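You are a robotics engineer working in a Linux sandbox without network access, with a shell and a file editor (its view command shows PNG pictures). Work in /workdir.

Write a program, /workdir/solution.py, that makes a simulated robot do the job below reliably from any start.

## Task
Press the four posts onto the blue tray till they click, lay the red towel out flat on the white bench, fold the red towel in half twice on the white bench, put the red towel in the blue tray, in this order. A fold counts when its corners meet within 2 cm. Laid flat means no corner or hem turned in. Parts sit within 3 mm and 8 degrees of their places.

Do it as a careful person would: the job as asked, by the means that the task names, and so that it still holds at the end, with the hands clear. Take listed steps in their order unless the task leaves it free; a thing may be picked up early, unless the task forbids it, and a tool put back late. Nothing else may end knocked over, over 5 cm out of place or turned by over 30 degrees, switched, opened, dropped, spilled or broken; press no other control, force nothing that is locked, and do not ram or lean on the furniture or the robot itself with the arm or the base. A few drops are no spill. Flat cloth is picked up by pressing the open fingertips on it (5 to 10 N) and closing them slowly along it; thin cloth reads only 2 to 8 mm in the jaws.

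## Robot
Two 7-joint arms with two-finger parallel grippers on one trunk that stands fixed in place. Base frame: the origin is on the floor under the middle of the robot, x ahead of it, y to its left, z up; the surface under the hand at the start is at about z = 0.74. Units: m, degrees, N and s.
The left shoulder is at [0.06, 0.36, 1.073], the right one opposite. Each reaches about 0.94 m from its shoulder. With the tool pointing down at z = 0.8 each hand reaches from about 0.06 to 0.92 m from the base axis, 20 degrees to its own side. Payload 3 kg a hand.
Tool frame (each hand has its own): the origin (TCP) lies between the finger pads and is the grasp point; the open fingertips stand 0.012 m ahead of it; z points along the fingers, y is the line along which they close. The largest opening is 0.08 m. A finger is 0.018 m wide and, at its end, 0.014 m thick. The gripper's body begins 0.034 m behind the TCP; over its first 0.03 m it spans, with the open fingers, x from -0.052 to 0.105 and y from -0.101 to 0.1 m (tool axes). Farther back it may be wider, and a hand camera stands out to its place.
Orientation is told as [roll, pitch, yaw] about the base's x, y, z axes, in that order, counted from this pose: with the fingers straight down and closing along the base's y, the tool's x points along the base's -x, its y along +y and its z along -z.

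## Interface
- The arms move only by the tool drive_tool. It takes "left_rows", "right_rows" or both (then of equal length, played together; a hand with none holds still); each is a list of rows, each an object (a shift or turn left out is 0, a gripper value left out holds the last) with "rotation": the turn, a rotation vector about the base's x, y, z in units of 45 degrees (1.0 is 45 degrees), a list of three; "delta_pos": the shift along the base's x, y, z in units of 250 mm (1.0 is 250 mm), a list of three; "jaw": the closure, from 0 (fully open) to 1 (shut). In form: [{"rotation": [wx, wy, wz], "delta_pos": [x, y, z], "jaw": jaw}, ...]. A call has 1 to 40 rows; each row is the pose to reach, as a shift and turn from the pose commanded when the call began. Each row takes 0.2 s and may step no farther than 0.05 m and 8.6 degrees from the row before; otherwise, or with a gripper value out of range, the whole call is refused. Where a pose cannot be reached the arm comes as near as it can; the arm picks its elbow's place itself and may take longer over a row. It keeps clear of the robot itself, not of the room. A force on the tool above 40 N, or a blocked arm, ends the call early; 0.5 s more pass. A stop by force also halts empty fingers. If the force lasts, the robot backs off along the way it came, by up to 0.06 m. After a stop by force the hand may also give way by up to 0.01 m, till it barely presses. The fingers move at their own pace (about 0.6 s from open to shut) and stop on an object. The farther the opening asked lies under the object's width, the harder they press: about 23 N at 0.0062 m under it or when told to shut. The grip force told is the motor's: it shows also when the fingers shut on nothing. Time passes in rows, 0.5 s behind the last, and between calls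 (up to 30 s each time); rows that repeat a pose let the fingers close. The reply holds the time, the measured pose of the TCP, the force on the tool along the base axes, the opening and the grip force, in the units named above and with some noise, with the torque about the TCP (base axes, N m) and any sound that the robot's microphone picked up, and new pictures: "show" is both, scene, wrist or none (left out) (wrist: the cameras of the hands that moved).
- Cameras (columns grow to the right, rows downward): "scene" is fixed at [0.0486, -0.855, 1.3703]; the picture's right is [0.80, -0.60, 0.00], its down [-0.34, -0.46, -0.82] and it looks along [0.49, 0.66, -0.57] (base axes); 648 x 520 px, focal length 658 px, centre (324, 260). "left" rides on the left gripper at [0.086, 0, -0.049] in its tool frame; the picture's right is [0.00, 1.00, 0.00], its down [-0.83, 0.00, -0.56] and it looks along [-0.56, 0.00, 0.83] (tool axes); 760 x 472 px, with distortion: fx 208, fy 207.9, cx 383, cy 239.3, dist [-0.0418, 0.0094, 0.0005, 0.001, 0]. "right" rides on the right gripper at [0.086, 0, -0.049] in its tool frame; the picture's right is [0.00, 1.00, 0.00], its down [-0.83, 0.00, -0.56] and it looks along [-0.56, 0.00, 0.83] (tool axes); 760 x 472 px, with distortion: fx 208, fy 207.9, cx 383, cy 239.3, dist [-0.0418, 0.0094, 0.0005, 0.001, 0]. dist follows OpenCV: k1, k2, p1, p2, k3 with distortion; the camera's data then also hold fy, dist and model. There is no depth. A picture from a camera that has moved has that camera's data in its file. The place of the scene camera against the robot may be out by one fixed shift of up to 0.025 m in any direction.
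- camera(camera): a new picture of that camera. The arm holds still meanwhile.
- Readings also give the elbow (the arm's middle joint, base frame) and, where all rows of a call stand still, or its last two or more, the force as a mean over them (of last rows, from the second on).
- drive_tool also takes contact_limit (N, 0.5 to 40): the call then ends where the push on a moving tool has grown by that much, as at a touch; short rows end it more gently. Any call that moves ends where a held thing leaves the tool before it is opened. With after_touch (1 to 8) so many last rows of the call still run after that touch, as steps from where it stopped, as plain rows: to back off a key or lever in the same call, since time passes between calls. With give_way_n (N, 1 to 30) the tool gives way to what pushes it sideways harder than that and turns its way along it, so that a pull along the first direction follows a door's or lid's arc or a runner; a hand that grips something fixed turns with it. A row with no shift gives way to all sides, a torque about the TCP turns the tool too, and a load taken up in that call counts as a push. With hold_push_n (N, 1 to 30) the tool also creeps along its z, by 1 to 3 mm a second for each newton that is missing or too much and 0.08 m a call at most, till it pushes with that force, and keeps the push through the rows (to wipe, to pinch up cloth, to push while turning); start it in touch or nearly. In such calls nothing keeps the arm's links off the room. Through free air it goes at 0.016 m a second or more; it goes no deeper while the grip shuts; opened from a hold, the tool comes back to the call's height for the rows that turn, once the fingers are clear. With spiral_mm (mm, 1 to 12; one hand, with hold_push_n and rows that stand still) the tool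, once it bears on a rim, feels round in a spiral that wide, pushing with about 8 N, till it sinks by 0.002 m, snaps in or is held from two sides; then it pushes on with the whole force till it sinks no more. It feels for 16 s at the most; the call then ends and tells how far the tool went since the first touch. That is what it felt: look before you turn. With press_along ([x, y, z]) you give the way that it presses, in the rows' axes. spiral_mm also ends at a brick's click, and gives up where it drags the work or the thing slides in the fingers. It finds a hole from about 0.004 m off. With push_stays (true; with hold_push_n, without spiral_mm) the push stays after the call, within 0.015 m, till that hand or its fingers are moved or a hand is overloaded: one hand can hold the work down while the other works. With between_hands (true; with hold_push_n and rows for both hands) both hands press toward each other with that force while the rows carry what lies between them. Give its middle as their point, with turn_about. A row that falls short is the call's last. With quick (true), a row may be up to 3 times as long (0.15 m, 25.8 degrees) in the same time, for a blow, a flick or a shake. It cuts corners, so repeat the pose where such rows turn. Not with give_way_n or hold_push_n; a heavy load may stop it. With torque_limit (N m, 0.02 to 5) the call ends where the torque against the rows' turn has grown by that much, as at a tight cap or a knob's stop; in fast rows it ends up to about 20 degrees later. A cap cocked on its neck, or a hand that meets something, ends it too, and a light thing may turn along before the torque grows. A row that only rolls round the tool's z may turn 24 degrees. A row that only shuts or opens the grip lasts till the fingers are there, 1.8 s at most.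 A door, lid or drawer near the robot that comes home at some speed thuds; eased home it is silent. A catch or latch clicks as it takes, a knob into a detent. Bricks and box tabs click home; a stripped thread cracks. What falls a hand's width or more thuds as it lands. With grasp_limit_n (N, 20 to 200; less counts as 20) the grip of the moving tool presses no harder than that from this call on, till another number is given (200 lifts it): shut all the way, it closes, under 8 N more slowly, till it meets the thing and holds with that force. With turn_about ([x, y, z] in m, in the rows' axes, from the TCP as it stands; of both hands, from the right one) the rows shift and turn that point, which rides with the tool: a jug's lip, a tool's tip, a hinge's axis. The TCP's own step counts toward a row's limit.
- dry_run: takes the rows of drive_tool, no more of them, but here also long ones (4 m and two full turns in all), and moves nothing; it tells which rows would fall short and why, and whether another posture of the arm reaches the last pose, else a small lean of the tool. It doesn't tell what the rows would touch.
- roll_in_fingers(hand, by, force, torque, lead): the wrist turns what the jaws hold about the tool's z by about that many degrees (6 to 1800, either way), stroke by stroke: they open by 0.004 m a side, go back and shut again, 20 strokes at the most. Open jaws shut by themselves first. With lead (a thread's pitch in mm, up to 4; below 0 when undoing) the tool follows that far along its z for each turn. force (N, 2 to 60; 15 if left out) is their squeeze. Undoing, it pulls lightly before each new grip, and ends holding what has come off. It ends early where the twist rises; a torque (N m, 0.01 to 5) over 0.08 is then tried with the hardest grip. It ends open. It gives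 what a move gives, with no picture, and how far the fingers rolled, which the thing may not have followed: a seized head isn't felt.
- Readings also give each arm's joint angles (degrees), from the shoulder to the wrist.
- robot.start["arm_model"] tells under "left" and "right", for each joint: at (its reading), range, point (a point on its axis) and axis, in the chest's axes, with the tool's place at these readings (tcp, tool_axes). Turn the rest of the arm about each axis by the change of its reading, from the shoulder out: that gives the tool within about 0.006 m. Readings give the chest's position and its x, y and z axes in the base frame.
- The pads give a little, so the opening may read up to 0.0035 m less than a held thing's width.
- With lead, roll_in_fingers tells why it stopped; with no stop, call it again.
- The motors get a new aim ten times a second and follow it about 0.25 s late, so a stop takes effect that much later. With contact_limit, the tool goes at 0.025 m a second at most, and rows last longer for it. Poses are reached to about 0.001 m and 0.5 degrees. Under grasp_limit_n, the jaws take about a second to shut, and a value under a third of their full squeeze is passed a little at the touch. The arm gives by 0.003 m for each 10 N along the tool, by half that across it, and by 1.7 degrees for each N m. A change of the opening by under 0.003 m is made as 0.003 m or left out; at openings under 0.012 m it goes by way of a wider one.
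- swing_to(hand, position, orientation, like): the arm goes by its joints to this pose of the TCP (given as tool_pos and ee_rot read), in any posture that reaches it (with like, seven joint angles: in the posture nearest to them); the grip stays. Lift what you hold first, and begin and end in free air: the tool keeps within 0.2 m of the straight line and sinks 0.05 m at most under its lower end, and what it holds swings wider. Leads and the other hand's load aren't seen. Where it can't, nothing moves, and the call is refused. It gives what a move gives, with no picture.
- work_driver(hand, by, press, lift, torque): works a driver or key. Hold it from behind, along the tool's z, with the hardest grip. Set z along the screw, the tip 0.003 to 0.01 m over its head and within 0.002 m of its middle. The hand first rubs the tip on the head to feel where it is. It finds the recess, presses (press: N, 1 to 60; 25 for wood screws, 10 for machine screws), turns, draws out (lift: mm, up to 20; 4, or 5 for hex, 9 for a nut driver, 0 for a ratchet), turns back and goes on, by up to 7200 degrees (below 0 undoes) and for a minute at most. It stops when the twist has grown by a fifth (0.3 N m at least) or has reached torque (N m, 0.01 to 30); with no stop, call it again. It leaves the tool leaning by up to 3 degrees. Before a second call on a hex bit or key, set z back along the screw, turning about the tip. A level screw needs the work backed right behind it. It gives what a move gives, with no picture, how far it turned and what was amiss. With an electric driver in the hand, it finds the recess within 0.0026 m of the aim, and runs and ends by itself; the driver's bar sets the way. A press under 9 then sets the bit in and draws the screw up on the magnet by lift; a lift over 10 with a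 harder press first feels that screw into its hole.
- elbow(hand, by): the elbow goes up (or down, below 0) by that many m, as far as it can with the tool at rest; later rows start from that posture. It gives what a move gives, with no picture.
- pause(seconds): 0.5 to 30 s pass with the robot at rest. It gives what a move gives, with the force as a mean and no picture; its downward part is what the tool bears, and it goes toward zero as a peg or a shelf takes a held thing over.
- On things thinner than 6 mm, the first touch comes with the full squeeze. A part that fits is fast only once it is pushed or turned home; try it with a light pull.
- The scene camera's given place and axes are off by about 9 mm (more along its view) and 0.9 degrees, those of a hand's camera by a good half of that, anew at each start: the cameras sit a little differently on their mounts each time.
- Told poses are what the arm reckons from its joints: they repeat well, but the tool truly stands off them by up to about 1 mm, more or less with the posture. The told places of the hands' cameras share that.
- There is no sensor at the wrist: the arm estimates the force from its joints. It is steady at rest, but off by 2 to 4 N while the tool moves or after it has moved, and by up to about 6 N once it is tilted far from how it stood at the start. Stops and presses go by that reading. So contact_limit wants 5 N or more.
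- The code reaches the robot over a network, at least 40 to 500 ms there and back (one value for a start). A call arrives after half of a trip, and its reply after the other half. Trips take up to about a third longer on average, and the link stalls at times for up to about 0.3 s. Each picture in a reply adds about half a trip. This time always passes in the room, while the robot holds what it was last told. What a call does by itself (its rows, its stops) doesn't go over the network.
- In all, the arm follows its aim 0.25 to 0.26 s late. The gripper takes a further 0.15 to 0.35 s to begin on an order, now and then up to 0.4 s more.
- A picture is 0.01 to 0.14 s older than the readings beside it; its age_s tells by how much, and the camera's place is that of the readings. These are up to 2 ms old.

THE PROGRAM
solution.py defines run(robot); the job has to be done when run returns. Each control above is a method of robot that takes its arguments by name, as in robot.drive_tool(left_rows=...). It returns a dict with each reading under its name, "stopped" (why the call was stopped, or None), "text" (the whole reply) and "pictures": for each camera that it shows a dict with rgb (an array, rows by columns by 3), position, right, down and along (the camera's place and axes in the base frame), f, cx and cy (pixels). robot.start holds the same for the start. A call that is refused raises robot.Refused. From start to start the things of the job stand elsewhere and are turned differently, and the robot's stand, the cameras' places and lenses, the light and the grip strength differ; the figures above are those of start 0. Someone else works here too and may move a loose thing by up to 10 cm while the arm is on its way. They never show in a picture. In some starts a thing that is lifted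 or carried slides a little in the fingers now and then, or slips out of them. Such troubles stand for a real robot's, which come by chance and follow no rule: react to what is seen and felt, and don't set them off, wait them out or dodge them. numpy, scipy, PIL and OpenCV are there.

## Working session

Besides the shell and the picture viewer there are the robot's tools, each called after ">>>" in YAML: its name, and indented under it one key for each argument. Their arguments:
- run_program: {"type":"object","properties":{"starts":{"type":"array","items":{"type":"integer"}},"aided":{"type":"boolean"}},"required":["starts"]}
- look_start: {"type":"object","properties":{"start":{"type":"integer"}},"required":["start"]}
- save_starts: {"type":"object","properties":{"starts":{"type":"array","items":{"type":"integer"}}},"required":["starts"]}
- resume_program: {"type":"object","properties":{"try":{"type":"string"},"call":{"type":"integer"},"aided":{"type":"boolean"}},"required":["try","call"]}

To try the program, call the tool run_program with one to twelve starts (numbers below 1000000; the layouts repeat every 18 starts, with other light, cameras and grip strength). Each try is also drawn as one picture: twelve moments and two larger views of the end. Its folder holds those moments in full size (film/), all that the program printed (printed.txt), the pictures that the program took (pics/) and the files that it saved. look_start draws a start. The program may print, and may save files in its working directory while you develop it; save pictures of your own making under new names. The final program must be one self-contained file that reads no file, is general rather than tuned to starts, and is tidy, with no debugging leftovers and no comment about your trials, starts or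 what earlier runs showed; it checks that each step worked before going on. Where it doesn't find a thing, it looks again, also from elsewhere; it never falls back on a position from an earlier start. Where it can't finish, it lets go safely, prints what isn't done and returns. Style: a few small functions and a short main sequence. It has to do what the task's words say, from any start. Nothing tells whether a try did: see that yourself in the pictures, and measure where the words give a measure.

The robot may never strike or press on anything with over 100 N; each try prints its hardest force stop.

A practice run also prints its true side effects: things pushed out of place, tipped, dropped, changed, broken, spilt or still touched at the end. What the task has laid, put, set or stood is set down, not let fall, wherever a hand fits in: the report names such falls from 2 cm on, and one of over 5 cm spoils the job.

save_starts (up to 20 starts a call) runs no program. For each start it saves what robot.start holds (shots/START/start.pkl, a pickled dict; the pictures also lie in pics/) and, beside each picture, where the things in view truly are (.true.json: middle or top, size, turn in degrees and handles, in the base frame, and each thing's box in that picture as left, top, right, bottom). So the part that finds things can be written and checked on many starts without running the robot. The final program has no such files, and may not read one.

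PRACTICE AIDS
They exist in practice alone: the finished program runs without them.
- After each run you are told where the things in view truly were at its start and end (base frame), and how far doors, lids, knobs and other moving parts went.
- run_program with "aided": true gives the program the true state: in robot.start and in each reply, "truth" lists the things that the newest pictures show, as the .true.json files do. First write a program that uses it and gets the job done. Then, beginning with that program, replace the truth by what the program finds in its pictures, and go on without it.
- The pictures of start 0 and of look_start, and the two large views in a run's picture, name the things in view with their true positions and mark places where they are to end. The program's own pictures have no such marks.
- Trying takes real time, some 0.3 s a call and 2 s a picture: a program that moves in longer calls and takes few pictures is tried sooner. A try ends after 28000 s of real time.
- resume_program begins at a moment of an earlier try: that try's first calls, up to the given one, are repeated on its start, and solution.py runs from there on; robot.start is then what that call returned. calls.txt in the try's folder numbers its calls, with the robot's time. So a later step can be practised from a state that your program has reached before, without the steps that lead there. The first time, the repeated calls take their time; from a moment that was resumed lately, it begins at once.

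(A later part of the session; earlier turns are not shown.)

>>> run_program:
  starts: [54,57,58,60,61,62,64,65,66,67,68,69]
  aided: true

```text
start 54: the program ran to its end; ended at 631 s after 265 calls; force stops 3, the hardest at 40 N; side effects: none; picture: runs/085_start54/film.png
truly, at the start (base frame, m): blue tray middle [0.511, -0.421, 0.755], turned -81.0 degrees; yellow post middle [0.457, -0.068, 0.75], turned -92.0 degrees; yellow post middle [0.501, -0.177, 0.75], turned 47.0 degrees; yellow post middle [0.424, -0.186, 0.75], turned 113.0 degrees; yellow post middle [0.339, -0.104, 0.75], turned 32.0 degrees; red towel middle [0.508, 0.036, 0.758], its own corners [[0.378, -0.022, 0.741], [0.45, 0.011, 0.741], [0.53, -0.005, 0.776], [0.538, 0.159, 0.741]], 22% lying open; white bench top [0.593, 0.02, 0.74], turned 90.0 degrees; towel tray top [0.511, -0.421, 0.745], turned -81.0 degrees; leaflet middle [0.819, -0.322, 0.873], turned -88.0 degrees
truly, at the end (base frame, m): blue tray middle [0.513, -0.419, 0.755], turned -81.0 degrees; yellow post middle [0.647, -0.282, 0.784], turned 101.0 degrees; yellow post middle [0.684, -0.507, 0.784], turned 131.0 degrees; yellow post middle [0.343, -0.331, 0.784], turned 65.0 degrees; yellow post middle [0.38, -0.556, 0.784], turned 59.0 degrees; red towel middle [0.512, -0.42, 0.749], its own corners [[0.375, -0.368, 0.748], [0.372, -0.355, 0.754], [0.378, -0.36, 0.761], [0.373, -0.372, 0.748]], 26% lying open; white bench top [0.593, 0.02, 0.74], turned 90.0 degrees; towel tray top [0.513, -0.419, 0.745], turned -81.0 degrees; red flush cap middle [0.395, -0.77, 0.748], turned -90.0 degrees; blue jet middle [0.465, -0.78, 0.749], turned -90.0 degrees; blue jet middle [0.525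, -0.78, 0.749], turned -90.0 degrees

start 57: the program ran to its end; ended at 297 s after 174 calls; force stops 0; side effects: none; picture: runs/085_start57/film.png
truly, at the start (base frame, m): blue tray middle [0.475, -0.282, 0.755], turned 102.0 degrees; yellow post middle [0.449, -0.039, 0.75], turned 166.0 degrees; yellow post middle [0.527, -0.072, 0.75], turned -77.0 degrees; yellow post middle [0.613, -0.063, 0.75], turned -57.0 degrees; yellow post middle [0.508, 0.057, 0.75], turned 66.0 degrees; red towel middle [0.588, 0.222, 0.758], its own corners [[0.455, 0.183, 0.741], [0.529, 0.211, 0.742], [0.582, 0.196, 0.796], [0.636, 0.387, 0.741]], 24% lying open; white bench top [0.593, 0.17, 0.74], turned 90.0 degrees; towel tray top [0.475, -0.282, 0.745], turned 102.0 degrees; leaflet middle [0.783, -0.176, 0.873], turned -89.0 degrees
truly, at the end (base frame, m): blue tray middle [0.476, -0.28, 0.755], turned 102.0 degrees; yellow post middle [0.449, -0.037, 0.75], turned 77.0 degrees; yellow post middle [0.436, -0.072, 0.75], turned -42.0 degrees; yellow post middle [0.604, -0.137, 0.784], turned 130.0 degrees; yellow post middle [0.65, -0.36, 0.784], turned -68.0 degrees; red towel middle [0.588, 0.222, 0.758], its own corners [[0.455, 0.183, 0.741], [0.529, 0.211, 0.742], [0.582, 0.196, 0.796], [0.636, 0.387, 0.741]], 24% lying open; white bench top [0.593, 0.17, 0.74], turned 90.0 degrees; towel tray top [0.476, -0.28, 0.745], turned 102.0 degrees; red flush cap middle [0.395, -0.62, 0.748], turned -90.0 degrees; blue jet middle [0.465, -0.63, 0.749], turned -90.0 degrees; blue jet middle [0.525, -0.63, 0.749], turned -90.0 degrees; leaflet middle [0.783, -0.176, 0.873], turned -89.0 degrees
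Not done: 2 of the posts could not be found or reached

start 58: the program ran to its end; ended at 595 s after 282 calls; force stops 6, the hardest at 40 N; side effects: none; picture: runs/085_start58/film.png
truly, at the start (base frame, m): blue tray middle [0.602, -0.193, 0.755], turned 177.0 degrees; yellow post middle [0.418, -0.226, 0.75], turned -15.0 degrees; yellow post middle [0.594, 0.144, 0.75], turned 41.0 degrees; yellow post middle [0.37, -0.047, 0.75], turned -108.0 degrees; yellow post middle [0.403, -0.162, 0.75], turned -67.0 degrees; red towel middle [0.597, 0.276, 0.759], its own corners [[0.472, 0.2, 0.741], [0.563, 0.257, 0.741], [0.611, 0.254, 0.785], [0.595, 0.44, 0.741]], 24% lying open; white bench top [0.643, 0.22, 0.74], turned 90.0 degrees; towel tray top [0.602, -0.193, 0.745], turned 177.0 degrees; leaflet middle [0.873, -0.108, 0.873], turned -91.0 degrees
truly, at the end (base frame, m): blue tray middle [0.603, -0.189, 0.755], turned 177.0 degrees; yellow post middle [0.725, -0.041, 0.784], turned 129.0 degrees; yellow post middle [0.482, -0.338, 0.784], turned 72.0 degrees; yellow post middle [0.497, -0.03, 0.784], turned 91.0 degrees; yellow post middle [0.709, -0.349, 0.784], turned 119.0 degrees; red towel middle [0.612, -0.19, 0.753], its own corners [[0.529, -0.088, 0.764], [0.606, -0.177, 0.75], [0.541, -0.048, 0.755], [0.53, -0.046, 0.747]], 25% lying open; white bench top [0.643, 0.22, 0.74], turned 90.0 degrees; towel tray top [0.603, -0.189, 0.745], turned 177.0 degrees; red flush cap middle [0.445, -0.57, 0.748], turned -90.0 degrees

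start 60: the program ran to its end; ended at 1125 s after 533 calls; force stops 3, the hardest at 40 N; side effects: none; picture: runs/085_start60/film.png
truly, at the start (base frame, m): blue tray middle [0.546, -0.252, 0.755], turned 153.0 degrees; yellow post middle [0.686, 0.164, 0.75], turned -24.0 degrees; yellow post middle [0.634, 0.05, 0.75], turned -37.0 degrees; yellow post middle [0.404, 0.163, 0.75], turned -96.0 degrees; yellow post middle [0.508, 0.098, 0.75], turned 49.0 degrees; red towel middle [0.549, 0.25, 0.762], its own corners [[0.43, 0.191, 0.758], [0.498, 0.239, 0.743], [0.566, 0.245, 0.806], [0.544, 0.366, 0.741]], 20% lying open; white bench top [0.643, 0.22, 0.74], turned 90.0 degrees; towel tray top [0.546, -0.252, 0.745], turned 153.0 degrees; leaflet middle [0.862, -0.126, 0.873], turned -93.0 degrees
truly, at the end (base frame, m): blue tray middle [0.548, -0.248, 0.755], turned 153.0 degrees; yellow post middle [0.377, -0.334, 0.784], turned 110.0 degrees; yellow post middle [0.515, -0.059, 0.784], turned 139.0 degrees; yellow post middle [0.719, -0.161, 0.784], turned 120.0 degrees; yellow post middle [0.581, -0.436, 0.784], turned 88.0 degrees; red towel middle [0.54, -0.24, 0.753], its own corners [[0.604, -0.132, 0.756], [0.676, -0.159, 0.747], [0.664, -0.156, 0.748], [0.504, -0.164, 0.749]], 25% lying open; white bench top [0.643, 0.22, 0.74], turned 90.0 degrees; towel tray top [0.548, -0.248, 0.745], turned 153.0 degrees; red flush cap middle [0.445, -0.57, 0.748], turned -90.0 degrees; blue jet middle [0.515, -0.58, 0.749], turned -90.0 degrees; blue jet middle [0.575, -0.58, 0.749], turned -90.0 degrees

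start 61: the program ran to its end; ended at 500 s after 240 calls; force stops 0; side effects: none; picture: runs/085_start61/film.png
truly, at the start (base frame, m): blue tray middle [0.714, -0.243, 0.755], turned -88.0 degrees; yellow post middle [0.682, -0.047, 0.75], turned -106.0 degrees; yellow post middle [0.745, 0.084, 0.75], turned -158.0 degrees; yellow post middle [0.592, -0.014, 0.75], turned 162.0 degrees; yellow post middle [0.584, -0.075, 0.75], turned -32.0 degrees; red towel middle [0.757, 0.221, 0.762], its own corners [[0.61, 0.165, 0.741], [0.713, 0.2, 0.741], [0.78, 0.204, 0.788], [0.797, 0.387, 0.741]], 25% lying open; white bench top [0.793, 0.17, 0.74], turned 90.0 degrees; towel tray top [0.714, -0.243, 0.745], turned -88.0 degrees
truly, at the end (base frame, m): blue tray middle [0.715, -0.241, 0.755], turned -88.0 degrees; yellow post middle [0.874, -0.348, 0.784], turned 128.0 degrees; yellow post middle [0.557, -0.133, 0.784], turned 124.0 degrees; yellow post middle [0.864, -0.12, 0.784], turned -119.0 degrees; yellow post middle [0.566, -0.361, 0.784], turned 58.0 degrees; red towel middle [0.709, -0.243, 0.749], its own corners [[0.579, -0.179, 0.757], [0.58, -0.164, 0.746], [0.581, -0.166, 0.748], [0.58, -0.169, 0.749]], 25% lying open; white bench top [0.793, 0.17, 0.74], turned 90.0 degrees; towel tray top [0.715, -0.241, 0.745], turned -88.0 degrees

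start 62: the program ran to its end; ended at 224 s after 132 calls; force stops 0; side effects: none; picture: runs/085_start62/film.png
truly, at the start (base frame, m): blue tray middle [0.63, -0.268, 0.755], turned -87.0 degrees; yellow post middle [0.567, -0.057, 0.75], turned -40.0 degrees; yellow post middle [0.452, 0.025, 0.75], turned 173.0 degrees; yellow post middle [0.64, -0.088, 0.75], turned -175.0 degrees; yellow post middle [0.62, 0.029, 0.75], turned 61.0 degrees; red towel middle [0.635, 0.196, 0.762], its own corners [[0.561, 0.082, 0.741], [0.584, 0.184, 0.741], [0.635, 0.203, 0.806], [0.564, 0.303, 0.741]], 20% lying open; white bench top [0.693, 0.17, 0.74], turned 90.0 degrees; towel tray top [0.63, -0.268, 0.745], turned -87.0 degrees; leaflet middle [0.919, -0.168, 0.873], turned -91.0 degrees
truly, at the end (base frame, m): blue tray middle [0.632, -0.269, 0.755], turned -87.0 degrees; yellow post middle [0.472, -0.163, 0.784], turned 112.0 degrees; yellow post middle [0.78, -0.147, 0.784], turned -127.0 degrees; yellow post middle [0.791, -0.375, 0.784], turned -99.0 degrees; yellow post middle [0.62, 0.029, 0.75], turned 61.0 degrees; red towel middle [0.635, 0.196, 0.762], its own corners [[0.561, 0.082, 0.741], [0.584, 0.184, 0.741], [0.635, 0.203, 0.806], [0.564, 0.303, 0.741]], 20% lying open; white bench top [0.693, 0.17, 0.74], turned 90.0 degrees; towel tray top [0.632, -0.269, 0.745], turned -87.0 degrees; red flush cap middle [0.495, -0.62, 0.748], turned -90.0 degrees
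Not done: 1 of the posts could not be fitted

start 64: the program ran to its end; ended at 565 s after 267 calls; force stops 2, the hardest at 40 N; side effects: none; picture: runs/085_start64/film.png
truly, at the start (base frame, m): blue tray middle [0.635, -0.325, 0.755], turned -120.0 degrees; yellow post middle [0.82, 0.027, 0.75], turned 130.0 degrees; yellow post middle [0.695, -0.085, 0.75], turned 34.0 degrees; yellow post middle [0.535, -0.028, 0.75], turned 62.0 degrees; yellow post middle [0.686, -0.01, 0.75], turned -70.0 degrees; red towel middle [0.656, 0.204, 0.761], its own corners [[0.557, 0.113, 0.741], [0.626, 0.17, 0.742], [0.712, 0.145, 0.753], [0.641, 0.353, 0.741]], 20% lying open; white bench top [0.743, 0.12, 0.74], turned 90.0 degrees; towel tray top [0.635, -0.325, 0.745], turned -120.0 degrees
truly, at the end (base frame, m): blue tray middle [0.637, -0.322, 0.755], turned -120.0 degrees; yellow post middle [0.447, -0.343, 0.784], turned 39.0 degrees; yellow post middle [0.562, -0.146, 0.784], turned 95.0 degrees; yellow post middle [0.828, -0.302, 0.784], turned 63.0 degrees; yellow post middle [0.713, -0.498, 0.784], turned 89.0 degrees; red towel middle [0.633, -0.319, 0.749], its own corners [[0.573, -0.2, 0.765], [0.559, -0.189, 0.746], [0.557, -0.188, 0.747], [0.579, -0.186, 0.754]], 26% lying open; white bench top [0.743, 0.12, 0.74], turned 90.0 degrees; towel tray top [0.637, -0.322, 0.745], turned -120.0 degrees; red flush cap middle [0.545, -0.67, 0.748], turned -90.0 degrees

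start 65: the program ran to its end; ended at 743 s after 306 calls; force stops 4, the hardest at 40 N; side effects: none; picture: runs/085_start65/film.png
truly, at the start (base frame, m): blue tray middle [0.684, -0.304, 0.755], turned -178.0 degrees; yellow post middle [0.562, -0.041, 0.75], turned 43.0 degrees; yellow post middle [0.7, -0.023, 0.75], turned 26.0 degrees; yellow post middle [0.745, 0.115, 0.75], turned 156.0 degrees; yellow post middle [0.492, -0.173, 0.75], turned -40.0 degrees; red towel middle [0.721, 0.25, 0.76], its own corners [[0.612, 0.171, 0.741], [0.696, 0.238, 0.741], [0.738, 0.243, 0.783], [0.706, 0.369, 0.742]], 22% lying open; white bench top [0.743, 0.17, 0.74], turned 90.0 degrees; towel tray top [0.684, -0.304, 0.745], turned -178.0 degrees; leaflet middle [0.966, -0.129, 0.873], turned -87.0 degrees
truly, at the end (base frame, m): blue tray middle [0.685, -0.302, 0.755], turned -178.0 degrees; yellow post middle [0.804, -0.452, 0.784], turned 121.0 degrees; yellow post middle [0.576, -0.46, 0.784], turned 60.0 degrees; yellow post middle [0.567, -0.152, 0.784], turned -80.0 degrees; yellow post middle [0.794, -0.145, 0.784], turned 140.0 degrees; red towel middle [0.678, -0.298, 0.75], its own corners [[0.776, -0.185, 0.748], [0.742, -0.164, 0.752], [0.752, -0.161, 0.746], [0.755, -0.188, 0.752]], 27% lying open; white bench top [0.743, 0.17, 0.74], turned 90.0 degrees; towel tray top [0.685, -0.302, 0.745], turned -178.0 degrees; red flush cap middle [0.545, -0.62, 0.748], turned -90.0 degrees

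start 66: the program ran to its end; ended at 677 s after 300 calls; force stops 5, the hardest at 40 N; side effects: none; picture: runs/085_start66/film.png
truly, at the start (base frame, m): blue tray middle [0.601, -0.223, 0.755], turned 99.0 degrees; yellow post middle [0.628, 0.1, 0.75], turned -159.0 degrees; yellow post middle [0.579, 0.047, 0.75], turned -14.0 degrees; yellow post middle [0.712, 0.062, 0.75], turned -7.0 degrees; yellow post middle [0.546, -0.011, 0.75], turned 1.0 degrees; red towel middle [0.591, 0.232, 0.76], its own corners [[0.498, 0.133, 0.741], [0.557, 0.194, 0.742], [0.589, 0.224, 0.79], [0.543, 0.315, 0.741]], 20% lying open; white bench top [0.693, 0.17, 0.74], turned 90.0 degrees; towel tray top [0.601, -0.223, 0.745], turned 99.0 degrees; leaflet middle [0.898, -0.166, 0.873], turned -89.0 degrees
truly, at the end (base frame, m): blue tray middle [0.604, -0.221, 0.755], turned 99.0 degrees; yellow post middle [0.434, -0.133, 0.784], turned 99.0 degrees; yellow post middle [0.774, -0.309, 0.784], turned 141.0 degrees; yellow post middle [0.47, -0.358, 0.784], turned 92.0 degrees; yellow post middle [0.738, -0.084, 0.784], turned 140.0 degrees; red towel middle [0.604, -0.221, 0.749], its own corners [[0.463, -0.161, 0.747], [0.472, -0.156, 0.748], [0.472, -0.166, 0.762], [0.463, -0.166, 0.746]], 26% lying open; white bench top [0.693, 0.17, 0.74], turned 90.0 degrees; towel tray top [0.604, -0.221, 0.745], turned 99.0 degrees

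start 67: the program ran to its end; ended at 695 s after 314 calls; force stops 0; side effects: none; picture: runs/085_start67/film.png
truly, at the start (base frame, m): blue tray middle [0.495, -0.339, 0.755], turned -114.0 degrees; yellow post middle [0.541, 0.03, 0.75], turned -85.0 degrees; yellow post middle [0.409, 0.038, 0.75], turned 142.0 degrees; yellow post middle [0.565, -0.059, 0.75], turned -46.0 degrees; yellow post middle [0.31, -0.073, 0.75], turned -167.0 degrees; red towel middle [0.483, 0.178, 0.759], its own corners [[0.405, 0.075, 0.747], [0.455, 0.13, 0.741], [0.505, 0.208, 0.798], [0.448, 0.3, 0.742]], 21% lying open; white bench top [0.593, 0.12, 0.74], turned 90.0 degrees; towel tray top [0.495, -0.339, 0.745], turned -114.0 degrees; leaflet middle [0.819, -0.189, 0.873], turned -88.0 degrees
truly, at the end (base frame, m): blue tray middle [0.497, -0.337, 0.755], turned -114.0 degrees; yellow post middle [0.592, -0.504, 0.784], turned 88.0 degrees; yellow post middle [0.31, -0.379, 0.784], turned 34.0 degrees; yellow post middle [0.684, -0.296, 0.784], turned 119.0 degrees; yellow post middle [0.403, -0.17, 0.784], turned 72.0 degrees; red towel middle [0.494, -0.335, 0.749], its own corners [[0.42, -0.204, 0.746], [0.405, -0.229, 0.759], [0.414, -0.204, 0.752], [0.416, -0.207, 0.751]], 26% lying open; white bench top [0.593, 0.12, 0.74], turned 90.0 degrees; towel tray top [0.497, -0.337, 0.745], turned -114.0 degrees; red flush cap middle [0.395, -0.67, 0.748], turned -90.0 degrees; blue jet middle [0.465, -0.68, 0.749], turned -90.0 degrees; blue jet middle [0.525, -0.68, 0.749], turned -90.0 degrees

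start 68: the program ran to its end; ended at 1178 s after 526 calls; force stops 2, the hardest at 40 N; side effects: drying towel is still touched; picture: runs/085_start68/film.png
truly, at the start (base frame, m): blue tray middle [0.639, -0.307, 0.755], turned -2.0 degrees; yellow post middle [0.732, -0.09, 0.75], turned 133.0 degrees; yellow post middle [0.466, -0.156, 0.75], turned -123.0 degrees; yellow post middle [0.731, 0.003, 0.75], turned 119.0 degrees; yellow post middle [0.612, 0.017, 0.75], turned 11.0 degrees; red towel middle [0.686, 0.2, 0.761], its own corners [[0.57, 0.097, 0.741], [0.658, 0.143, 0.741], [0.711, 0.193, 0.792], [0.666, 0.348, 0.741]], 23% lying open; white bench top [0.743, 0.12, 0.74], turned 90.0 degrees; towel tray top [0.639, -0.307, 0.745], turned -2.0 degrees
truly, at the end (base frame, m): blue tray middle [0.641, -0.307, 0.755], turned -2.0 degrees; yellow post middle [0.532, -0.149, 0.784], turned -30.0 degrees; yellow post middle [0.76, -0.157, 0.784], turned -138.0 degrees; yellow post middle [0.522, -0.457, 0.784], turned -70.0 degrees; yellow post middle [0.75, -0.464, 0.784], turned 120.0 degrees; red towel middle [0.6, 0.04, 0.745], its own corners [[0.609, 0.184, 0.755], [0.611, 0.182, 0.741], [0.608, 0.192, 0.748], [0.608, 0.189, 0.757]], 25% lying open; white bench top [0.743, 0.12, 0.74], turned 90.0 degrees; towel tray top [0.641, -0.307, 0.745], turned -2.0 degrees; leaflet middle [0.915, -0.176, 0.873], turned -92.0 degrees
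FAILED
FAILED

start 69: the program ran to its end; ended at 873 s after 371 calls; force stops 1, the hardest at 40 N; side effects: none; picture: runs/085_start69/film.png
truly, at the start (base frame, m): blue tray middle [0.61, -0.356, 0.755], turned 126.0 degrees; yellow post middle [0.647, -0.015, 0.75], turned 168.0 degrees; yellow post middle [0.62, -0.107, 0.75], turned 69.0 degrees; yellow post middle [0.489, 0.045, 0.75], turned 163.0 degrees; yellow post middle [0.504, -0.032, 0.75], turned -2.0 degrees; red towel middle [0.679, 0.172, 0.761], its own corners [[0.543, 0.147, 0.741], [0.618, 0.147, 0.743], [0.682, 0.129, 0.796], [0.697, 0.338, 0.741]], 23% lying open; white bench top [0.743, 0.12, 0.74], turned 90.0 degrees; towel tray top [0.61, -0.356, 0.745], turned 126.0 degrees
truly, at the end (base frame, m): blue tray middle [0.613, -0.357, 0.755], turned 126.0 degrees; yellow post middle [0.556, -0.54, 0.784], turned -58.0 degrees; yellow post middle [0.421, -0.356, 0.784], turned -83.0 degrees; yellow post middle [0.669, -0.174, 0.784], turned -102.0 degrees; yellow post middle [0.804, -0.358, 0.784], turned 111.0 degrees; red towel middle [0.622, -0.362, 0.75], its own corners [[0.673, -0.217, 0.749], [0.668, -0.218, 0.753], [0.67, -0.228, 0.756], [0.678, -0.219, 0.748]], 26% lying open; white bench top [0.743, 0.12, 0.74], turned 90.0 degrees; towel tray top [0.613, -0.357, 0.745], turned 126.0 degrees; red flush cap middle [0.545, -0.67, 0.748], turned -90.0 degrees; blue jet middle [0.615, -0.68, 0.749], turned -90.0 degrees
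```

```bash
cd /workdir; python3 dev/sm.py 085; grep -h "FOLD BY" runs/085_*/log.txt | awk '{print $4}' | tr '\n' ' '; python3 dev/tA3.py 2 085 | cut -c1-230
```

```text
085_start54 posts@259 .22 .4 .48 .88 .96 F0 
   flat@1014 [338, 495, 339, 501] z[13, 1, 13, 2] F1@1233 True 03:5/13 12:9/13 
   fold2@1431 True [16, 13, 4, 8, 21, 16] max3d 22 sl sl 
   done@1710 628.5 [13, 8, 4, 7, 17, 13] max3d 18
085_start57 
085_start58 posts@253 .24 miss .39 miss .58 .98 F0 
   flat@859 [347, 504, 350, 516] z[7, 8, 6, 1] F1@1152 True 03:38/45 12:51/52 
   fold2@1321 True [116, 45, 42, 149, 150, 6] max3d 150 sl sl sl 
   done@1631 592.1 [117, 41, 42, 144, 151, 11] max3d 151
085_start60 posts@327 .2 .41 miss miss .85 F4 .88 F4 .91 F4 .9 F4 .0 F1 .0 F1 .93 F4 .92 F4 .91 F4 .9 F2 .93 F0 
   flat@2144 [305, 515, 306, 497] z[13, 1, 1, 19] F1@2338 True 03:33/37 12:13/13 
   fold2@2563 True [108, 97, 174, 12, 255, 243] max3d 255 sl sl sl 
   done@2848 1122.0 [76, 64, 104, 12, 172, 160] max3d 172
085_start61 posts@266 .25 .47 .9 .98 F0 
   flat@784 [351, 495, 352, 511] z[1, 1, 1, 4] F1@932 True 03:5/5 12:5/5 
   fold2@1142 True [8, 7, 6, 4, 4, 1] max3d 12 sl sl 
   done@1362 496.5 [15, 13, 10, 2, 5, 3] max3d 18
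085_start62 
085_start64 posts@338 .2 .51 miss .58 .98 F0 
   flat@858 [348, 516, 352, 486] z[15, 1, 1, 11] F1@1003 True 03:6/16 12:4/4 
   fold2@1190 True [20, 24, 17, 4, 22, 24] max3d 30 sl sl 
   done@1409 561.4 [17, 19, 15, 2, 20, 22] max3d 26
085_start65 posts@266 .22 .28 .84 .24 .23 .42 .58 .97 F0 
   flat@1367 [342, 507, 345, 509] z[2, 16, 1, 3] F1@1660 True 03:14/14 12:10/12 
   fold2@1839 True [46, 39, 20, 11, 33, 31] max3d 46 sl sl 
   done@2066 739.7 [39, 33, 21, 10, 27, 27] max3d 40
085_start66 posts@275 .2 .38 .54 miss .91 F3 .92 F3 .99 F0 
   flat@1164 [338, 504, 347, 506] z[1, 13, 4, 1] F1@1331 True 03:15/16 12:20/25 
   fold2@1530 True [13, 7, 7, 8, 13, 5] max3d 17 sl sl 
   done@1790 673.9 [10, 10, 5, 10, 13, 8] max3d 18
085_start67 posts@309 .21 .38 .56 miss .92 F4 .94 F2 .98 F0 
   flat@1198 [347, 511, 343, 502] z[4, 2, 2, 1] F1@1389 True 03:6/8 12:5/6 
   fold2@1570 True [26, 6, 4, 29, 23, 6] max3d 29 sl sl 
   done@1793 692.8 [29, 6, 5, 26, 24, 3] max3d 31
085_start68 posts@259 .23 .35 .57 .94 F2 .95 F2 .95 F2 .96 F2 .96 F2 .95 F2 .95 F2 .96 F2 .96 F2 .95 F2 .95 F2 .95 F2 .95 F2 .96 F0 
   flat@1234 [352, 505, 292, 509] z[1, 1, 1, 1] F1@1411 True 03:13/13 12:3/3 
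   fold2@1606 False [302, 14, 6, 293, 297, 16] max3d 302 .29 .2 .37 .59 .89 miss .96 sl .96 .96 F3 .96 F2 .96 F2 .97 F0 
   flat@2693 [343, 500, 352, 499] z[1, 18, 8, 1] F1@2834 True 03:5/5 12:12/15 sl 
   fold2@3073 True [2, 8, 6, 10, 8, 2] max3d 16 sl
085_start69 posts@235 .23 miss .47 .58 .38 .37 .53 .36 .33 .58 .87 .98 F1 .98 F0 
   flat@1967 [348, 510, 357, 511] z[3, 13, 1, 5] F1@2134 True 03:5/5 12:10/11 sl 
   fold2@2382 True [5, 10, 6, 10, 10, 10] max3d 11 sl sl 
   done@2627 869.8 [5, 11, 5, 10, 10, 12] max3d 14
CreaseHold EndHold EndHold EndHold CreaseHold EndHold CreaseHold EndHold CreaseHold EndHold EndHold EndHold CreaseHold EndHold CreaseHold EndHold CreaseHold EndHold CreaseHold EndHold CreaseHold EndHold 085_start54  ['right', 'left'] [0.0034, 0.0036] open R dir 180 [' right [0.4719, 0.0731] [0.0096, 0.0009] 0.008']
         pre car top-bot [8 5] rest top-bot [ 3 -5] z [10  1 15  3]
      landed car top-bot [13  5] rest top-bot [5 0] | carT-restT [-36  -1] carB-restB [-44  -6] z [23  8  6  3]
        seen car top-bot [5 7] rest top-bot [4 2] | carT-restT [17  0] carB-restB [16 -5] z [ 8 15  2  1]
085_start58  ['right', 'left'] [0.0032, 0.0029] open L dir 165 [' left [0.4851, 0.3705] [-0.0007, -0.0145] 0.0031']
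         pre car top-bot [ 30 -42] rest top-bot [ -5 -38] z [10  6 25  1]
      landed car top-bot [ -34 -130] rest top-bot [ -4 -30] | carT-restT [-75 -99] carB-restB [-45   1] z [ 9 17 21  1]
        seen car top-bot [ -67 -134] rest top-bot [  2 -42] | carT-restT [-74 -89] carB-restB [-6  3] z [ 9 10 18  1]
085_start60  ['right', 'left'] [0.0027, 0.0032] open R dir -179 [' right [0.4864, 0.1102] [0.0003, -0.0257] 0.0016']
         pre car top-bot [-24  24] rest top-bot [10  9] z [16  1  3  2]
      landed car top-bot [153 162] rest top-bot [9 9] | carT-restT [-36   0] carB-restB [-180 -154] z [33  1  3  2]
        seen car top-bot [ 91 148] rest top-bot [11  5] | carT-restT [-108  -10] carB-restB [-189 -154] z [8 1 1 3]
085_start61  ['right', 'left'] [0.0038, 0.0038] open R dir 75 [' right [0.5168, 0.2147] [0.0005, 0.0131] 0.0019']
         pre car top-bot [-1  5] rest top-bot [-4  4] z [4 2 2 1]
      landed car top-bot [14 -3] rest top-bot [-3  2] | carT-restT [-56  -2] carB-restB [-74   4] z [25  7  7  1]
        seen car top-bot [5 4] rest top-bot [-2  4] | carT-restT [-1  0] carB-restB [-8  0] z [ 4 10  2  1]
085_start64  ['right', 'left'] [0.0038, 0.0022] open L dir 16 [' left [0.68, 0.2877] [-0.0062, 0.0039] 0.0025']
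         pre car top-bot [ 4 -5] rest top-bot [0 4] z [16  1  3  1]
      landed car top-bot [ 1 -4] rest top-bot [0 4] | carT-restT [-55 -36] carB-restB [-55 -27] z [48 18  3  1]
        seen car top-bot [17  4] rest top-bot [1 4] | carT-restT [ 14 -21] carB-restB [ -2 -20] z [10 22  3  1]
085_start65  ['right', 'left'] [0.0042, 0.0033] open L dir -10 [' left [0.7885, 0.1882] [-0.005, -0.0071] 0.0077']
         pre car top-bot [ -7 -12] rest top-bot [-10  -1] z [9 6 8 1]
      landed car top-bot [-5  1] rest top-bot [-11  -3] | carT-restT [-39 -34] carB-restB [-44 -38] z [13 16  7  1]
        seen car top-bot [20  4] rest top-bot [-10  -4] | carT-restT [ 41 -21] carB-restB [ 11 -29] z [4 7 7 1]
085_start66  ['right', 'left'] [0.0031, 0.0035] open R dir 180 [' right [0.4329, 0.0943] [0.0344, -0.0193] 0.0034']
         pre car top-bot [20 -6] rest top-bot [ 9 13] z [16  1 12 15]
      landed car top-bot [ 11 -13] rest top-bot [12 13] | carT-restT [-20 -20] carB-restB [-19   6] z [35 14  9 11]
        seen car top-bot [ 8 -2] rest top-bot [3 7] | carT-restT [10 -9] carB-restB [5 0] z [ 1 16  2  1]
085_start67  ['right', 'left'] [0.0032, 0.0046] open R dir 165 [' right [0.4128, 0.0545] [0.0084, -0.0008] 0.0009']
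         pre car top-bot [-5  3] rest top-bot [-6  3] z [7 5 6 1]
      landed car top-bot [4 6] rest top-bot [-2  1] | carT-restT [-45   3] carB-restB [-52  -2] z [27  7  5  1]
        seen car top-bot [28  7] rest top-bot [-4  2] | carT-restT [5 4] carB-restB [-27   0] z [ 5 11  5  1]
085_start68  ['right', 'left'] [0.0031, 0.0034] open R dir 75 [' right [0.5303, 0.2998] [0.0156, -0.005] 0.0034']
         pre car top-bot [-3  1] rest top-bot [-13   2] z [2 1 2 1]
      landed car top-bot [186 180] rest top-bot [-11   1] | carT-restT [-47   3] carB-restB [-244 -176] z [17  7  3  1]
        seen car top-bot [241 168] rest top-bot [-6  0] | carT-restT [  6 -15] carB-restB [-241 -182] z [20  7  5  1]
085_start68  ['right', 'left'] [0.0041, 0.0112] open R dir 87 [' right [0.4401, 0.2606] [0.0158, 0.0055] 0.0059']
         pre car top-bot [-4 -2] rest top-bot [ -2 -11] z [ 5  3  1 12]
      landed car top-bot [ 0 -3] rest top-bot [ -1 -12] | carT-restT [-42   1] carB-restB [-44  -8] z [13 21  1 11]
        seen car top-bot [-1 -6] rest top-bot [ -2 -10] | carT-restT [2 2] carB-restB [ 0 -2] z [13 15  1  8]
085_start69  ['right', 'left'] [0.0033, 0.0031] open L dir 179 [' left [0.5027, 0.1629] [0.0054, -0.0049] 0.0033']
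         pre car top-bot [8 6] rest top-bot [5 2] z [16  9  3  2]
      landed car top-bot [-2  1] rest top-bot [5 1] | carT-restT [-50 -20] carB-restB [-43 -20] z [53 24  4  4]
        seen car top-bot [8 6] rest top-bot [6 0] | carT-restT [ 4 -4] carB-restB [  2 -10] z [7 8 3 2]
```

```bash
cd /workdir; cat src/30_posts.py
```

```text
# ---------------------------------------------------------------- looking round

def first(things):
    return next((thing for thing in things if thing is not None), None)


def overviews(arm, ys):
    """Pictures from high over the front of the bench, taken as they are asked for."""
    for y in ys:
        if arm.swing([[(.42, y, 1.08, 0, 15)]]) is not None:
            yield arm.look()


def locate_tray(cell):
    """Look for the tray with the right hand, from over its last place and then from elsewhere."""
    for view in overviews(cell.right, np.array([0, .15, -.15, .3]) + (-.3 if cell.tray is None else cell.tray[1])):
        tray, cell.leaflet = find_tray(view), first([find_leaflet(view), cell.leaflet])
        if tray is not None:
            if cell.tray is not None:
                tray[2] = cell.tray[2] + wrap(2 * (tray[2] - cell.tray[2])) / 2
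            cell.tray = tray
            log('tray', tray, 'leaflet', cell.leaflet)  # DEV
            return view
    raise Unfinished('the tray was not found')


def survey(cell):
    """Find the tray, the leaflet and the bench's edge, and correct both cameras on the posts."""
    views = [View(cell.robot.start['pictures'][name]) for name in ('right', 'left', 'scene')]
    cell.tray, cell.leaflet = first(map(find_tray, views)), first(map(find_leaflet, views[:2]))
    if cell.tray is not None:
        cell.left.park()
    view = locate_tray(cell)
    if cell.leaflet is None:
        closer = (cell.right.look_at(cell.tray[:2] + [.2, y], .4) for y in (.1, 0))
        cell.leaflet = first(map(find_leaflet, filter(None, closer)))
    cell.front, cell.end = find_front(view, cell.tray[1] + .2), cell.tray[1] + BENCH_LEFT
    x, y = np.mean([post[:2] for post, _, _ in find_posts(cell, view)] or [cell.tray[:2] + [0, .3]], 0)
    views = {}
    for arm in (cell.left, cell.right):
        arm.other.park()
        views[arm] = list(overviews(arm, [y + .1 * arm.side]))
        for yaw, tilt, z in ((-60, 10, .92), (60, 10, .92), (0, 30, 1.0)):
            ways = [[(*([min(x, reach), y] + .03 * heading(yaw)), z, yaw, tilt)] for reach in (.62, .55, .48)]
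            if arm.swing(ways, extra=[0, 1, 2]) is not None:
                views[arm].append(arm.look())
    cell.loose = calibrate(cell, views)
    cell.heap = first(find_heap(cell, view) for view in views[cell.left])
    locate_tray(cell)


# ---------------------------------------------------------------- the posts

# A lying post is taken with the hand leaning toward its socket; a quarter turn then stands it on the socket.
PICK_TILT, FIT_TILT = -27, 63
GRIP_HEIGHT, GRIP_BACK, POST_OPENING = 0.0165, 0.0065, 0.042
AXIS_OFFSET, SOCKET_DROP = GRIP_HEIGHT - POST_RADIUS, GRIP_BACK + POST_LENGTH / 2
# Grips are (tilt, turn from the post's axis); a post that is hemmed in is taken by its ends.
FIT_GRIP, ANY_GRIP = [(PICK_TILT, 0)], list(itertools.product((10, -10, -27, 30), (0, 180)))
END_GRIP = list(itertools.product((0, 20, -20), (90, -90)))


def way_down(pose):
    return [raised(pose, height) for height in (.15, .07, 0)]


def way_to_post(cell, post, tilt=PICK_TILT, flip=0):
    spot = post[:2] - GRIP_BACK * heading(post[2]) * abs(heading(flip)[0])
    return way_down([*spot, floor_at(cell, post[:2]) + GRIP_HEIGHT, post[2] + flip, tilt])


def opening_for(flip):
    return POST_OPENING if abs(heading(flip)[0]) > .5 else .074


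def holds_post(arm):
    return arm.read('grip_force') > 5 and arm.read('grip_width') > .0155


def take_post(cell, arm, post, way):
    """Go down a way and take the post, if it still lies there as believed. Tells whether it is held."""
    opening = opening_for(way[0, 3] - post[2])
    arm.move(way[1:2], opening=opening)
    view, floor = arm.look(), floor_at(cell, post[:2])
    core = rings([(x, .6 * POST_RADIUS) for x in np.linspace(-.023, .025, 9)], (-90, 0, 90))
    there = shows_yellow(view, lying(post, core, floor))
    log('there', there, socket_signs(view, post + [0, 0, 180], floor))  # DEV
    if there and socket_signs(view, post + [0, 0, 180], floor)[1] > .02:
        cell.loose.append(post + [0, 0, 180])
    elif there:
        arm.move([raised(way[2], .028)])
        if not arm.move(way[2:], contact_limit=12)['stopped']:
            arm.set_jaws([0, 0])
        if not holds_post(arm):
            arm.set_jaws([opening])
    arm.move(way[:1], speed=.15)
    return holds_post(arm)


def lay_post_down(cell, arm, tilt, flip):
    """Lay the held post on a free spot, turned so that the right hand can take it well. Returns its pose."""
    spots = level_grid(cell.front + np.arange(.08, .34, .04), cell.tray[1] + np.arange(.1, .7, .04))[..., :2].reshape(-1, 2)
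    room = np.min([cell.beside_tray(spots), cell.from_heap(spots),
                   *(np.linalg.norm(spots - post[:2], axis=1) for post in cell.loose)], 0)
    reach = np.abs(np.linalg.norm(spots - cell.right.shoulder, axis=1) - .55)
    for spot in spots[np.argsort(.1 * reach - np.minimum(room, .09))[:16]]:
        picks = [way_to_post(cell, np.array([*spot, yaw])) for yaw in range(0, 360, 30)]
        handy = cell.right.plan(picks, swing=False, worst=1, opening=POST_OPENING, alone=arm is cell.left)
        ways = [way_to_post(cell, np.array([*spot, way[0, 3]]), tilt, flip) for _, _, way in handy]
        way = arm.swing(ways, worst=1.5, opening=opening_for(flip)) if ways else None
        if way is not None:
            arm.move([raised(way[2], .045)])
            arm.move(way[2:], contact_limit=12)
            arm.set_jaws([opening_for(flip) - .012, opening_for(flip)])
            arm.move(way[:1])
            return np.array([*spot, way[0, 3] - flip])
    raise Unfinished('there is no room to lay a post down')


def held_offset(arm, view):
    """Where the held post stands from the TCP; None if it has slid or leans, or shows its hole."""
    pose = arm.pose
    top = pose[2] + POST_LENGTH - SOCKET_DROP - .006
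    for outline in view.outlines(is_yellow, 600):
        middle, length, width, _ = box_round(view.spots(outline, top))
        if np.linalg.norm(middle - pose[:2]) < .02: log('held', (middle - pose[:2]) @ spin(pose[3]), length, width)  # DEV
        crown = level_grid(middle[0] + np.linspace(-.004, .004, 5), middle[1] + np.linspace(-.004, .004, 5), top)
        if np.linalg.norm(middle - pose[:2] + AXIS_OFFSET * heading(pose[3])) < .0045 and length < 1.15 * width:
            shade = view.sample(crown)[..., 0]
            return middle - pose[:2] if shade.min() > .6 * shade.max() and shows_yellow(view, crown) else None
    return None


def push_home(arm, seat):
    """Lower the post over its pin, feeling for the pin if it lands on it, and press. Tells whether it clicked."""
    arm.move([raised(seat, .04), raised(seat, .022)], speed=.1)
    replies = [arm.move([raised(seat, .005)], speed=.02, contact_limit=8)]
    feel = {'spiral_mm': 4} if arm.pose[2] > seat[2] + .009 else {}
    for options in ({'hold_push_n': 22, **feel}, {'hold_push_n': 30}):
        if not any('snap' in reply.get('heard', '') for reply in replies) and (feel or arm.pose[2] > seat[2] - .008):
            replies.append(arm.cell.call('drive_tool', right_rows=[{}] * 7, press_along=[0, 0, -1], **options))
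            feel = {}
    return any('snap' in reply.get('heard', '') for reply in replies)


def fit_post(cell, index):
    """Press the post in the right hand onto a pin. Tells whether it clicked home."""
    arm = cell.right
    for _ in range(2):
        guess, ways = cell.pins()[index], []
        for yaw in range(0, 360, 10):
            seat = np.array([*(guess + AXIS_OFFSET * heading(yaw)), TRAY_RIM + SOCKET_DROP, yaw, FIT_TILT])
            beside = seat + [*(.045 * heading(yaw)), .04, 0, 0]
            ways.append([raised(beside, .1), beside, raised(seat, .04), seat])
        way = arm.swing(ways, opening=.034)
        if way is None or not holds_post(arm):
            return False
        arm.move(way[1:2])
        view = arm.look()
        pin, offset = find_pin(view, guess), held_offset(arm, view)
        log('pin', pin, guess, offset)  # DEV
        clicked = pin is not None and offset is not None and push_home(arm, np.array([*(pin - offset), *way[-1, 2:]]))
        if clicked:
            arm.set_jaws([.034, .034])
            cell.fitted.append(index)
            cell.tray[:2] += (pin - guess) / 2
        arm.move([[*arm.pose[:2], way[1, 2], *way[1, 3:]], way[0]], speed=.12)
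        if clicked or offset is None:
            return clicked
        locate_tray(cell)
    return False


def reach_for_post(cell):
    """Swing over the nearest post that can be taken for fitting, else over one that can be taken at all."""
    posts = sorted(cell.loose, key=lambda post: np.linalg.norm(post[:2] - cell.right.shoulder))
    for grips, arm in [(FIT_GRIP, cell.right), *itertools.product((ANY_GRIP, END_GRIP), (cell.right, cell.left))]:
        options = {'worst': 1.3 if grips is FIT_GRIP else 2.5, 'opening': opening_for(grips[0][1])}
        for post in posts:
            cell.loose = [other for other in posts if other is not post]
            ways = [way_to_post(cell, post, *grip) for grip in grips]
            if arm.plan(ways, swing=False, alone=True, **options):
                arm.other.park()
                way = arm.swing(ways, **options)
                if way is not None:
                    return arm, post, way, grips is FIT_GRIP
    raise Unfinished(f'{4 - len(cell.fitted)} of the posts could not be found or reached')


def look_for_posts(cell, last):
    """Look at the loose posts afresh: from close over a spot, and from further round if some are missing."""
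    sights = []
    cell.left.park()
    rounds = [(cell.tray[:2] + shift, .36) for shift in ((0, .25), (0, 0), (-.1, .4), (.15, .35))]
    for spot, distance in [(last, .26), *rounds]:
        view = cell.right.look_at(spot, distance, yaws=(-30, 0, 30))
        sights += find_posts(cell, view) if view else []
        cell.loose = []
        for post, _, _ in sorted(sights, key=lambda sight: -len(sight[1])):
            if all(np.linalg.norm(post[:2] - known[:2]) > .018 for known in cell.loose):
                cell.loose.append(post)
        if len(cell.loose) + len(cell.fitted) >= 4:
            break
    log('posts', np.array(cell.loose))  # DEV


def fit_posts(cell):
    """Press the four posts home, the far pins first. A post that lies unhandily is first laid elsewhere."""
    last = cell.tray[:2] + [0, .25]
    for _ in range(18):
        if len(cell.loose) + len(cell.fitted) < 4:
            look_for_posts(cell, last)
        arm, post, way, for_fitting = reach_for_post(cell)
        last = post[:2]
        if take_post(cell, arm, post, way) and for_fitting:
            bare = set(range(4)) - set(cell.fitted)
            fit_post(cell, max(bare, key=lambda index: np.linalg.norm(cell.pins()[index] - arm.shoulder)))
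        if holds_post(arm):
            cell.loose.append(lay_post_down(cell, arm, way[0, 4], way[0, 3] - post[2]))
        if len(cell.fitted) == 4:
            return
    raise Unfinished(f'{4 - len(cell.fitted)} of the posts could not be fitted')
```

```bash
cd /workdir; grep -v " plan \| kept " runs/085_start57/log.txt | cut -c1-200 | sed -n '8,400p' | grep -v "  t " | head -80; echo; echo =====; grep -v " plan \| kept " runs/085_start62/log.txt | cut -c1-200 | grep -v "  t " | sed -n '5,120p'
```

```text
  53 calibrated [-0.0024, 0.0015, 0.0008, 0.004, 0.0018, -0.0099, -0.0004, 0.0042, 0.0084, -0.0096, 0.0039, 0.0002] [8, 8, 8, 8] [[0.6135, -0.0636, 123.1517], [0.4479, -0.0394, 346.9824], [0.5081, 0.0
  60 tray [0.4756, -0.2821, 101.6328] leaflet [0.6813, -0.182, 2.7196]
  69 there True (np.float32(0.0045664907), np.float64(-0.03788436431398703))
  81       ['heard: thud', 'stopped (right hand): the held thing left the tool; the commanded pose is now the measured one']
 113 posts [[0.508, 0.0568, 246.202], [0.6132, -0.0637, 122.272]]
 120 there True (np.float32(0.0072135925), np.float64(0.0))
 162 posts [[0.3689, 0.0939, 210.7434], [0.6135, -0.0637, 122.45]]
 172 there False (np.float32(0.0049461722), np.float64(-0.12929096039362653))
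 198 posts [[0.3911, 0.1582, 217.4586], [0.6145, -0.0639, 122.1258]]
 205 there True (np.float32(0.007342994), np.float64(0.0))
 249 posts [[0.3634, 0.1009, 210.4908], [0.6145, -0.064, 121.933]]
 261 there True (np.float32(0.005323291), np.float64(0.01852531002967404))
 290 pin match 0.7164999842643738
 290 held [-0.0052, 0.0001] 0.0214 0.0198
 290 pin [0.6477, -0.3608] [0.6502, -0.3633] [0.0039, -0.0034]
 300       ['heard: snap']
 333 posts [[0.6146, -0.0644, 122.479]]
 341 there True (np.float32(0.0048868656), np.float64(0.0))
 390 posts [[0.3639, 0.0969, 180.5182]]
 401 there True (np.float32(0.008141935), np.float64(-0.006675267579316868))
 424 pin match 0.7476000189781189
 424 held [-0.0043, 0.0004] 0.0215 0.0207
 424 pin [0.6022, -0.1363] [0.6027, -0.1373] [0.0018, -0.0039]
 435       ['heard: snap']
 464 posts []

=====
  81 pin match 0.6741999983787537
  81 held [-0.0063, 0.0008] 0.0216 0.0204
  81 pin [0.7782, -0.1459] [0.7797, -0.1434] [0.0046, 0.0044]
  89       ['heard: snap']
 104 there True (np.float32(0.0039507747), np.float64(-0.05338466594940428))
 114 REFUSED it found no way there; nothing moved
 115 REFUSED it found no way there; nothing moved
 115 REFUSED it found no way there; nothing moved
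 125 pin match 0.7411999702453613
 125 held [-0.0047, 0.0007] 0.0221 0.0207
 125 pin [0.7925, -0.3761] [0.7925, -0.3736] [0.0015, 0.0046]
 133       ['heard: snap']
 146 there True (np.float32(0.0043192506), np.float64(-0.03281247918015908))
 165 pin match 0.7064999938011169
 165 held [-0.0068, -0.0004] 0.0212 0.0206
 165 pin [0.4731, -0.1632] [0.4701, -0.1642] [0.0027, -0.0062]
 173       ['heard: snap']
 186 there True (np.float32(0.0035190582), np.float64(0.024952953950429544))
 195 there True (0.04, np.float64(0.022521147025420827))
 205 there True (np.float32(0.0054843426), np.float64(0.03105070961122151))
 214 there True (0.04, np.float64(0.025267334596143887))
 225 there True (np.float32(0.0019923449), np.float64(0.024646765083790396))
 236 there True (0.04, np.float64(0.023471582202332246))
 244 there True (np.float32(0.004536867), np.float64(0.031271746126921456))
 254 there True (0.04, np.float64(0.024390572853471786))
 262 there True (np.float32(0.00076282024), np.float64(0.026554041966400436))
 270 there True (0.04, np.float64(0.023697608046509343))
 279 there True (np.float32(0.0007712841), np.float64(0.032074776454988345))
 290 there True (0.04, np.float64(0.021674420884179094))
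 301 there True (np.float32(0.0012388229), np.float64(0.030797173493976437))
 310 there True (0.04, np.float64(0.026003037277016493))
 320 there True (np.float32(0.0024917126), np.float64(0.029199773245637394))
```

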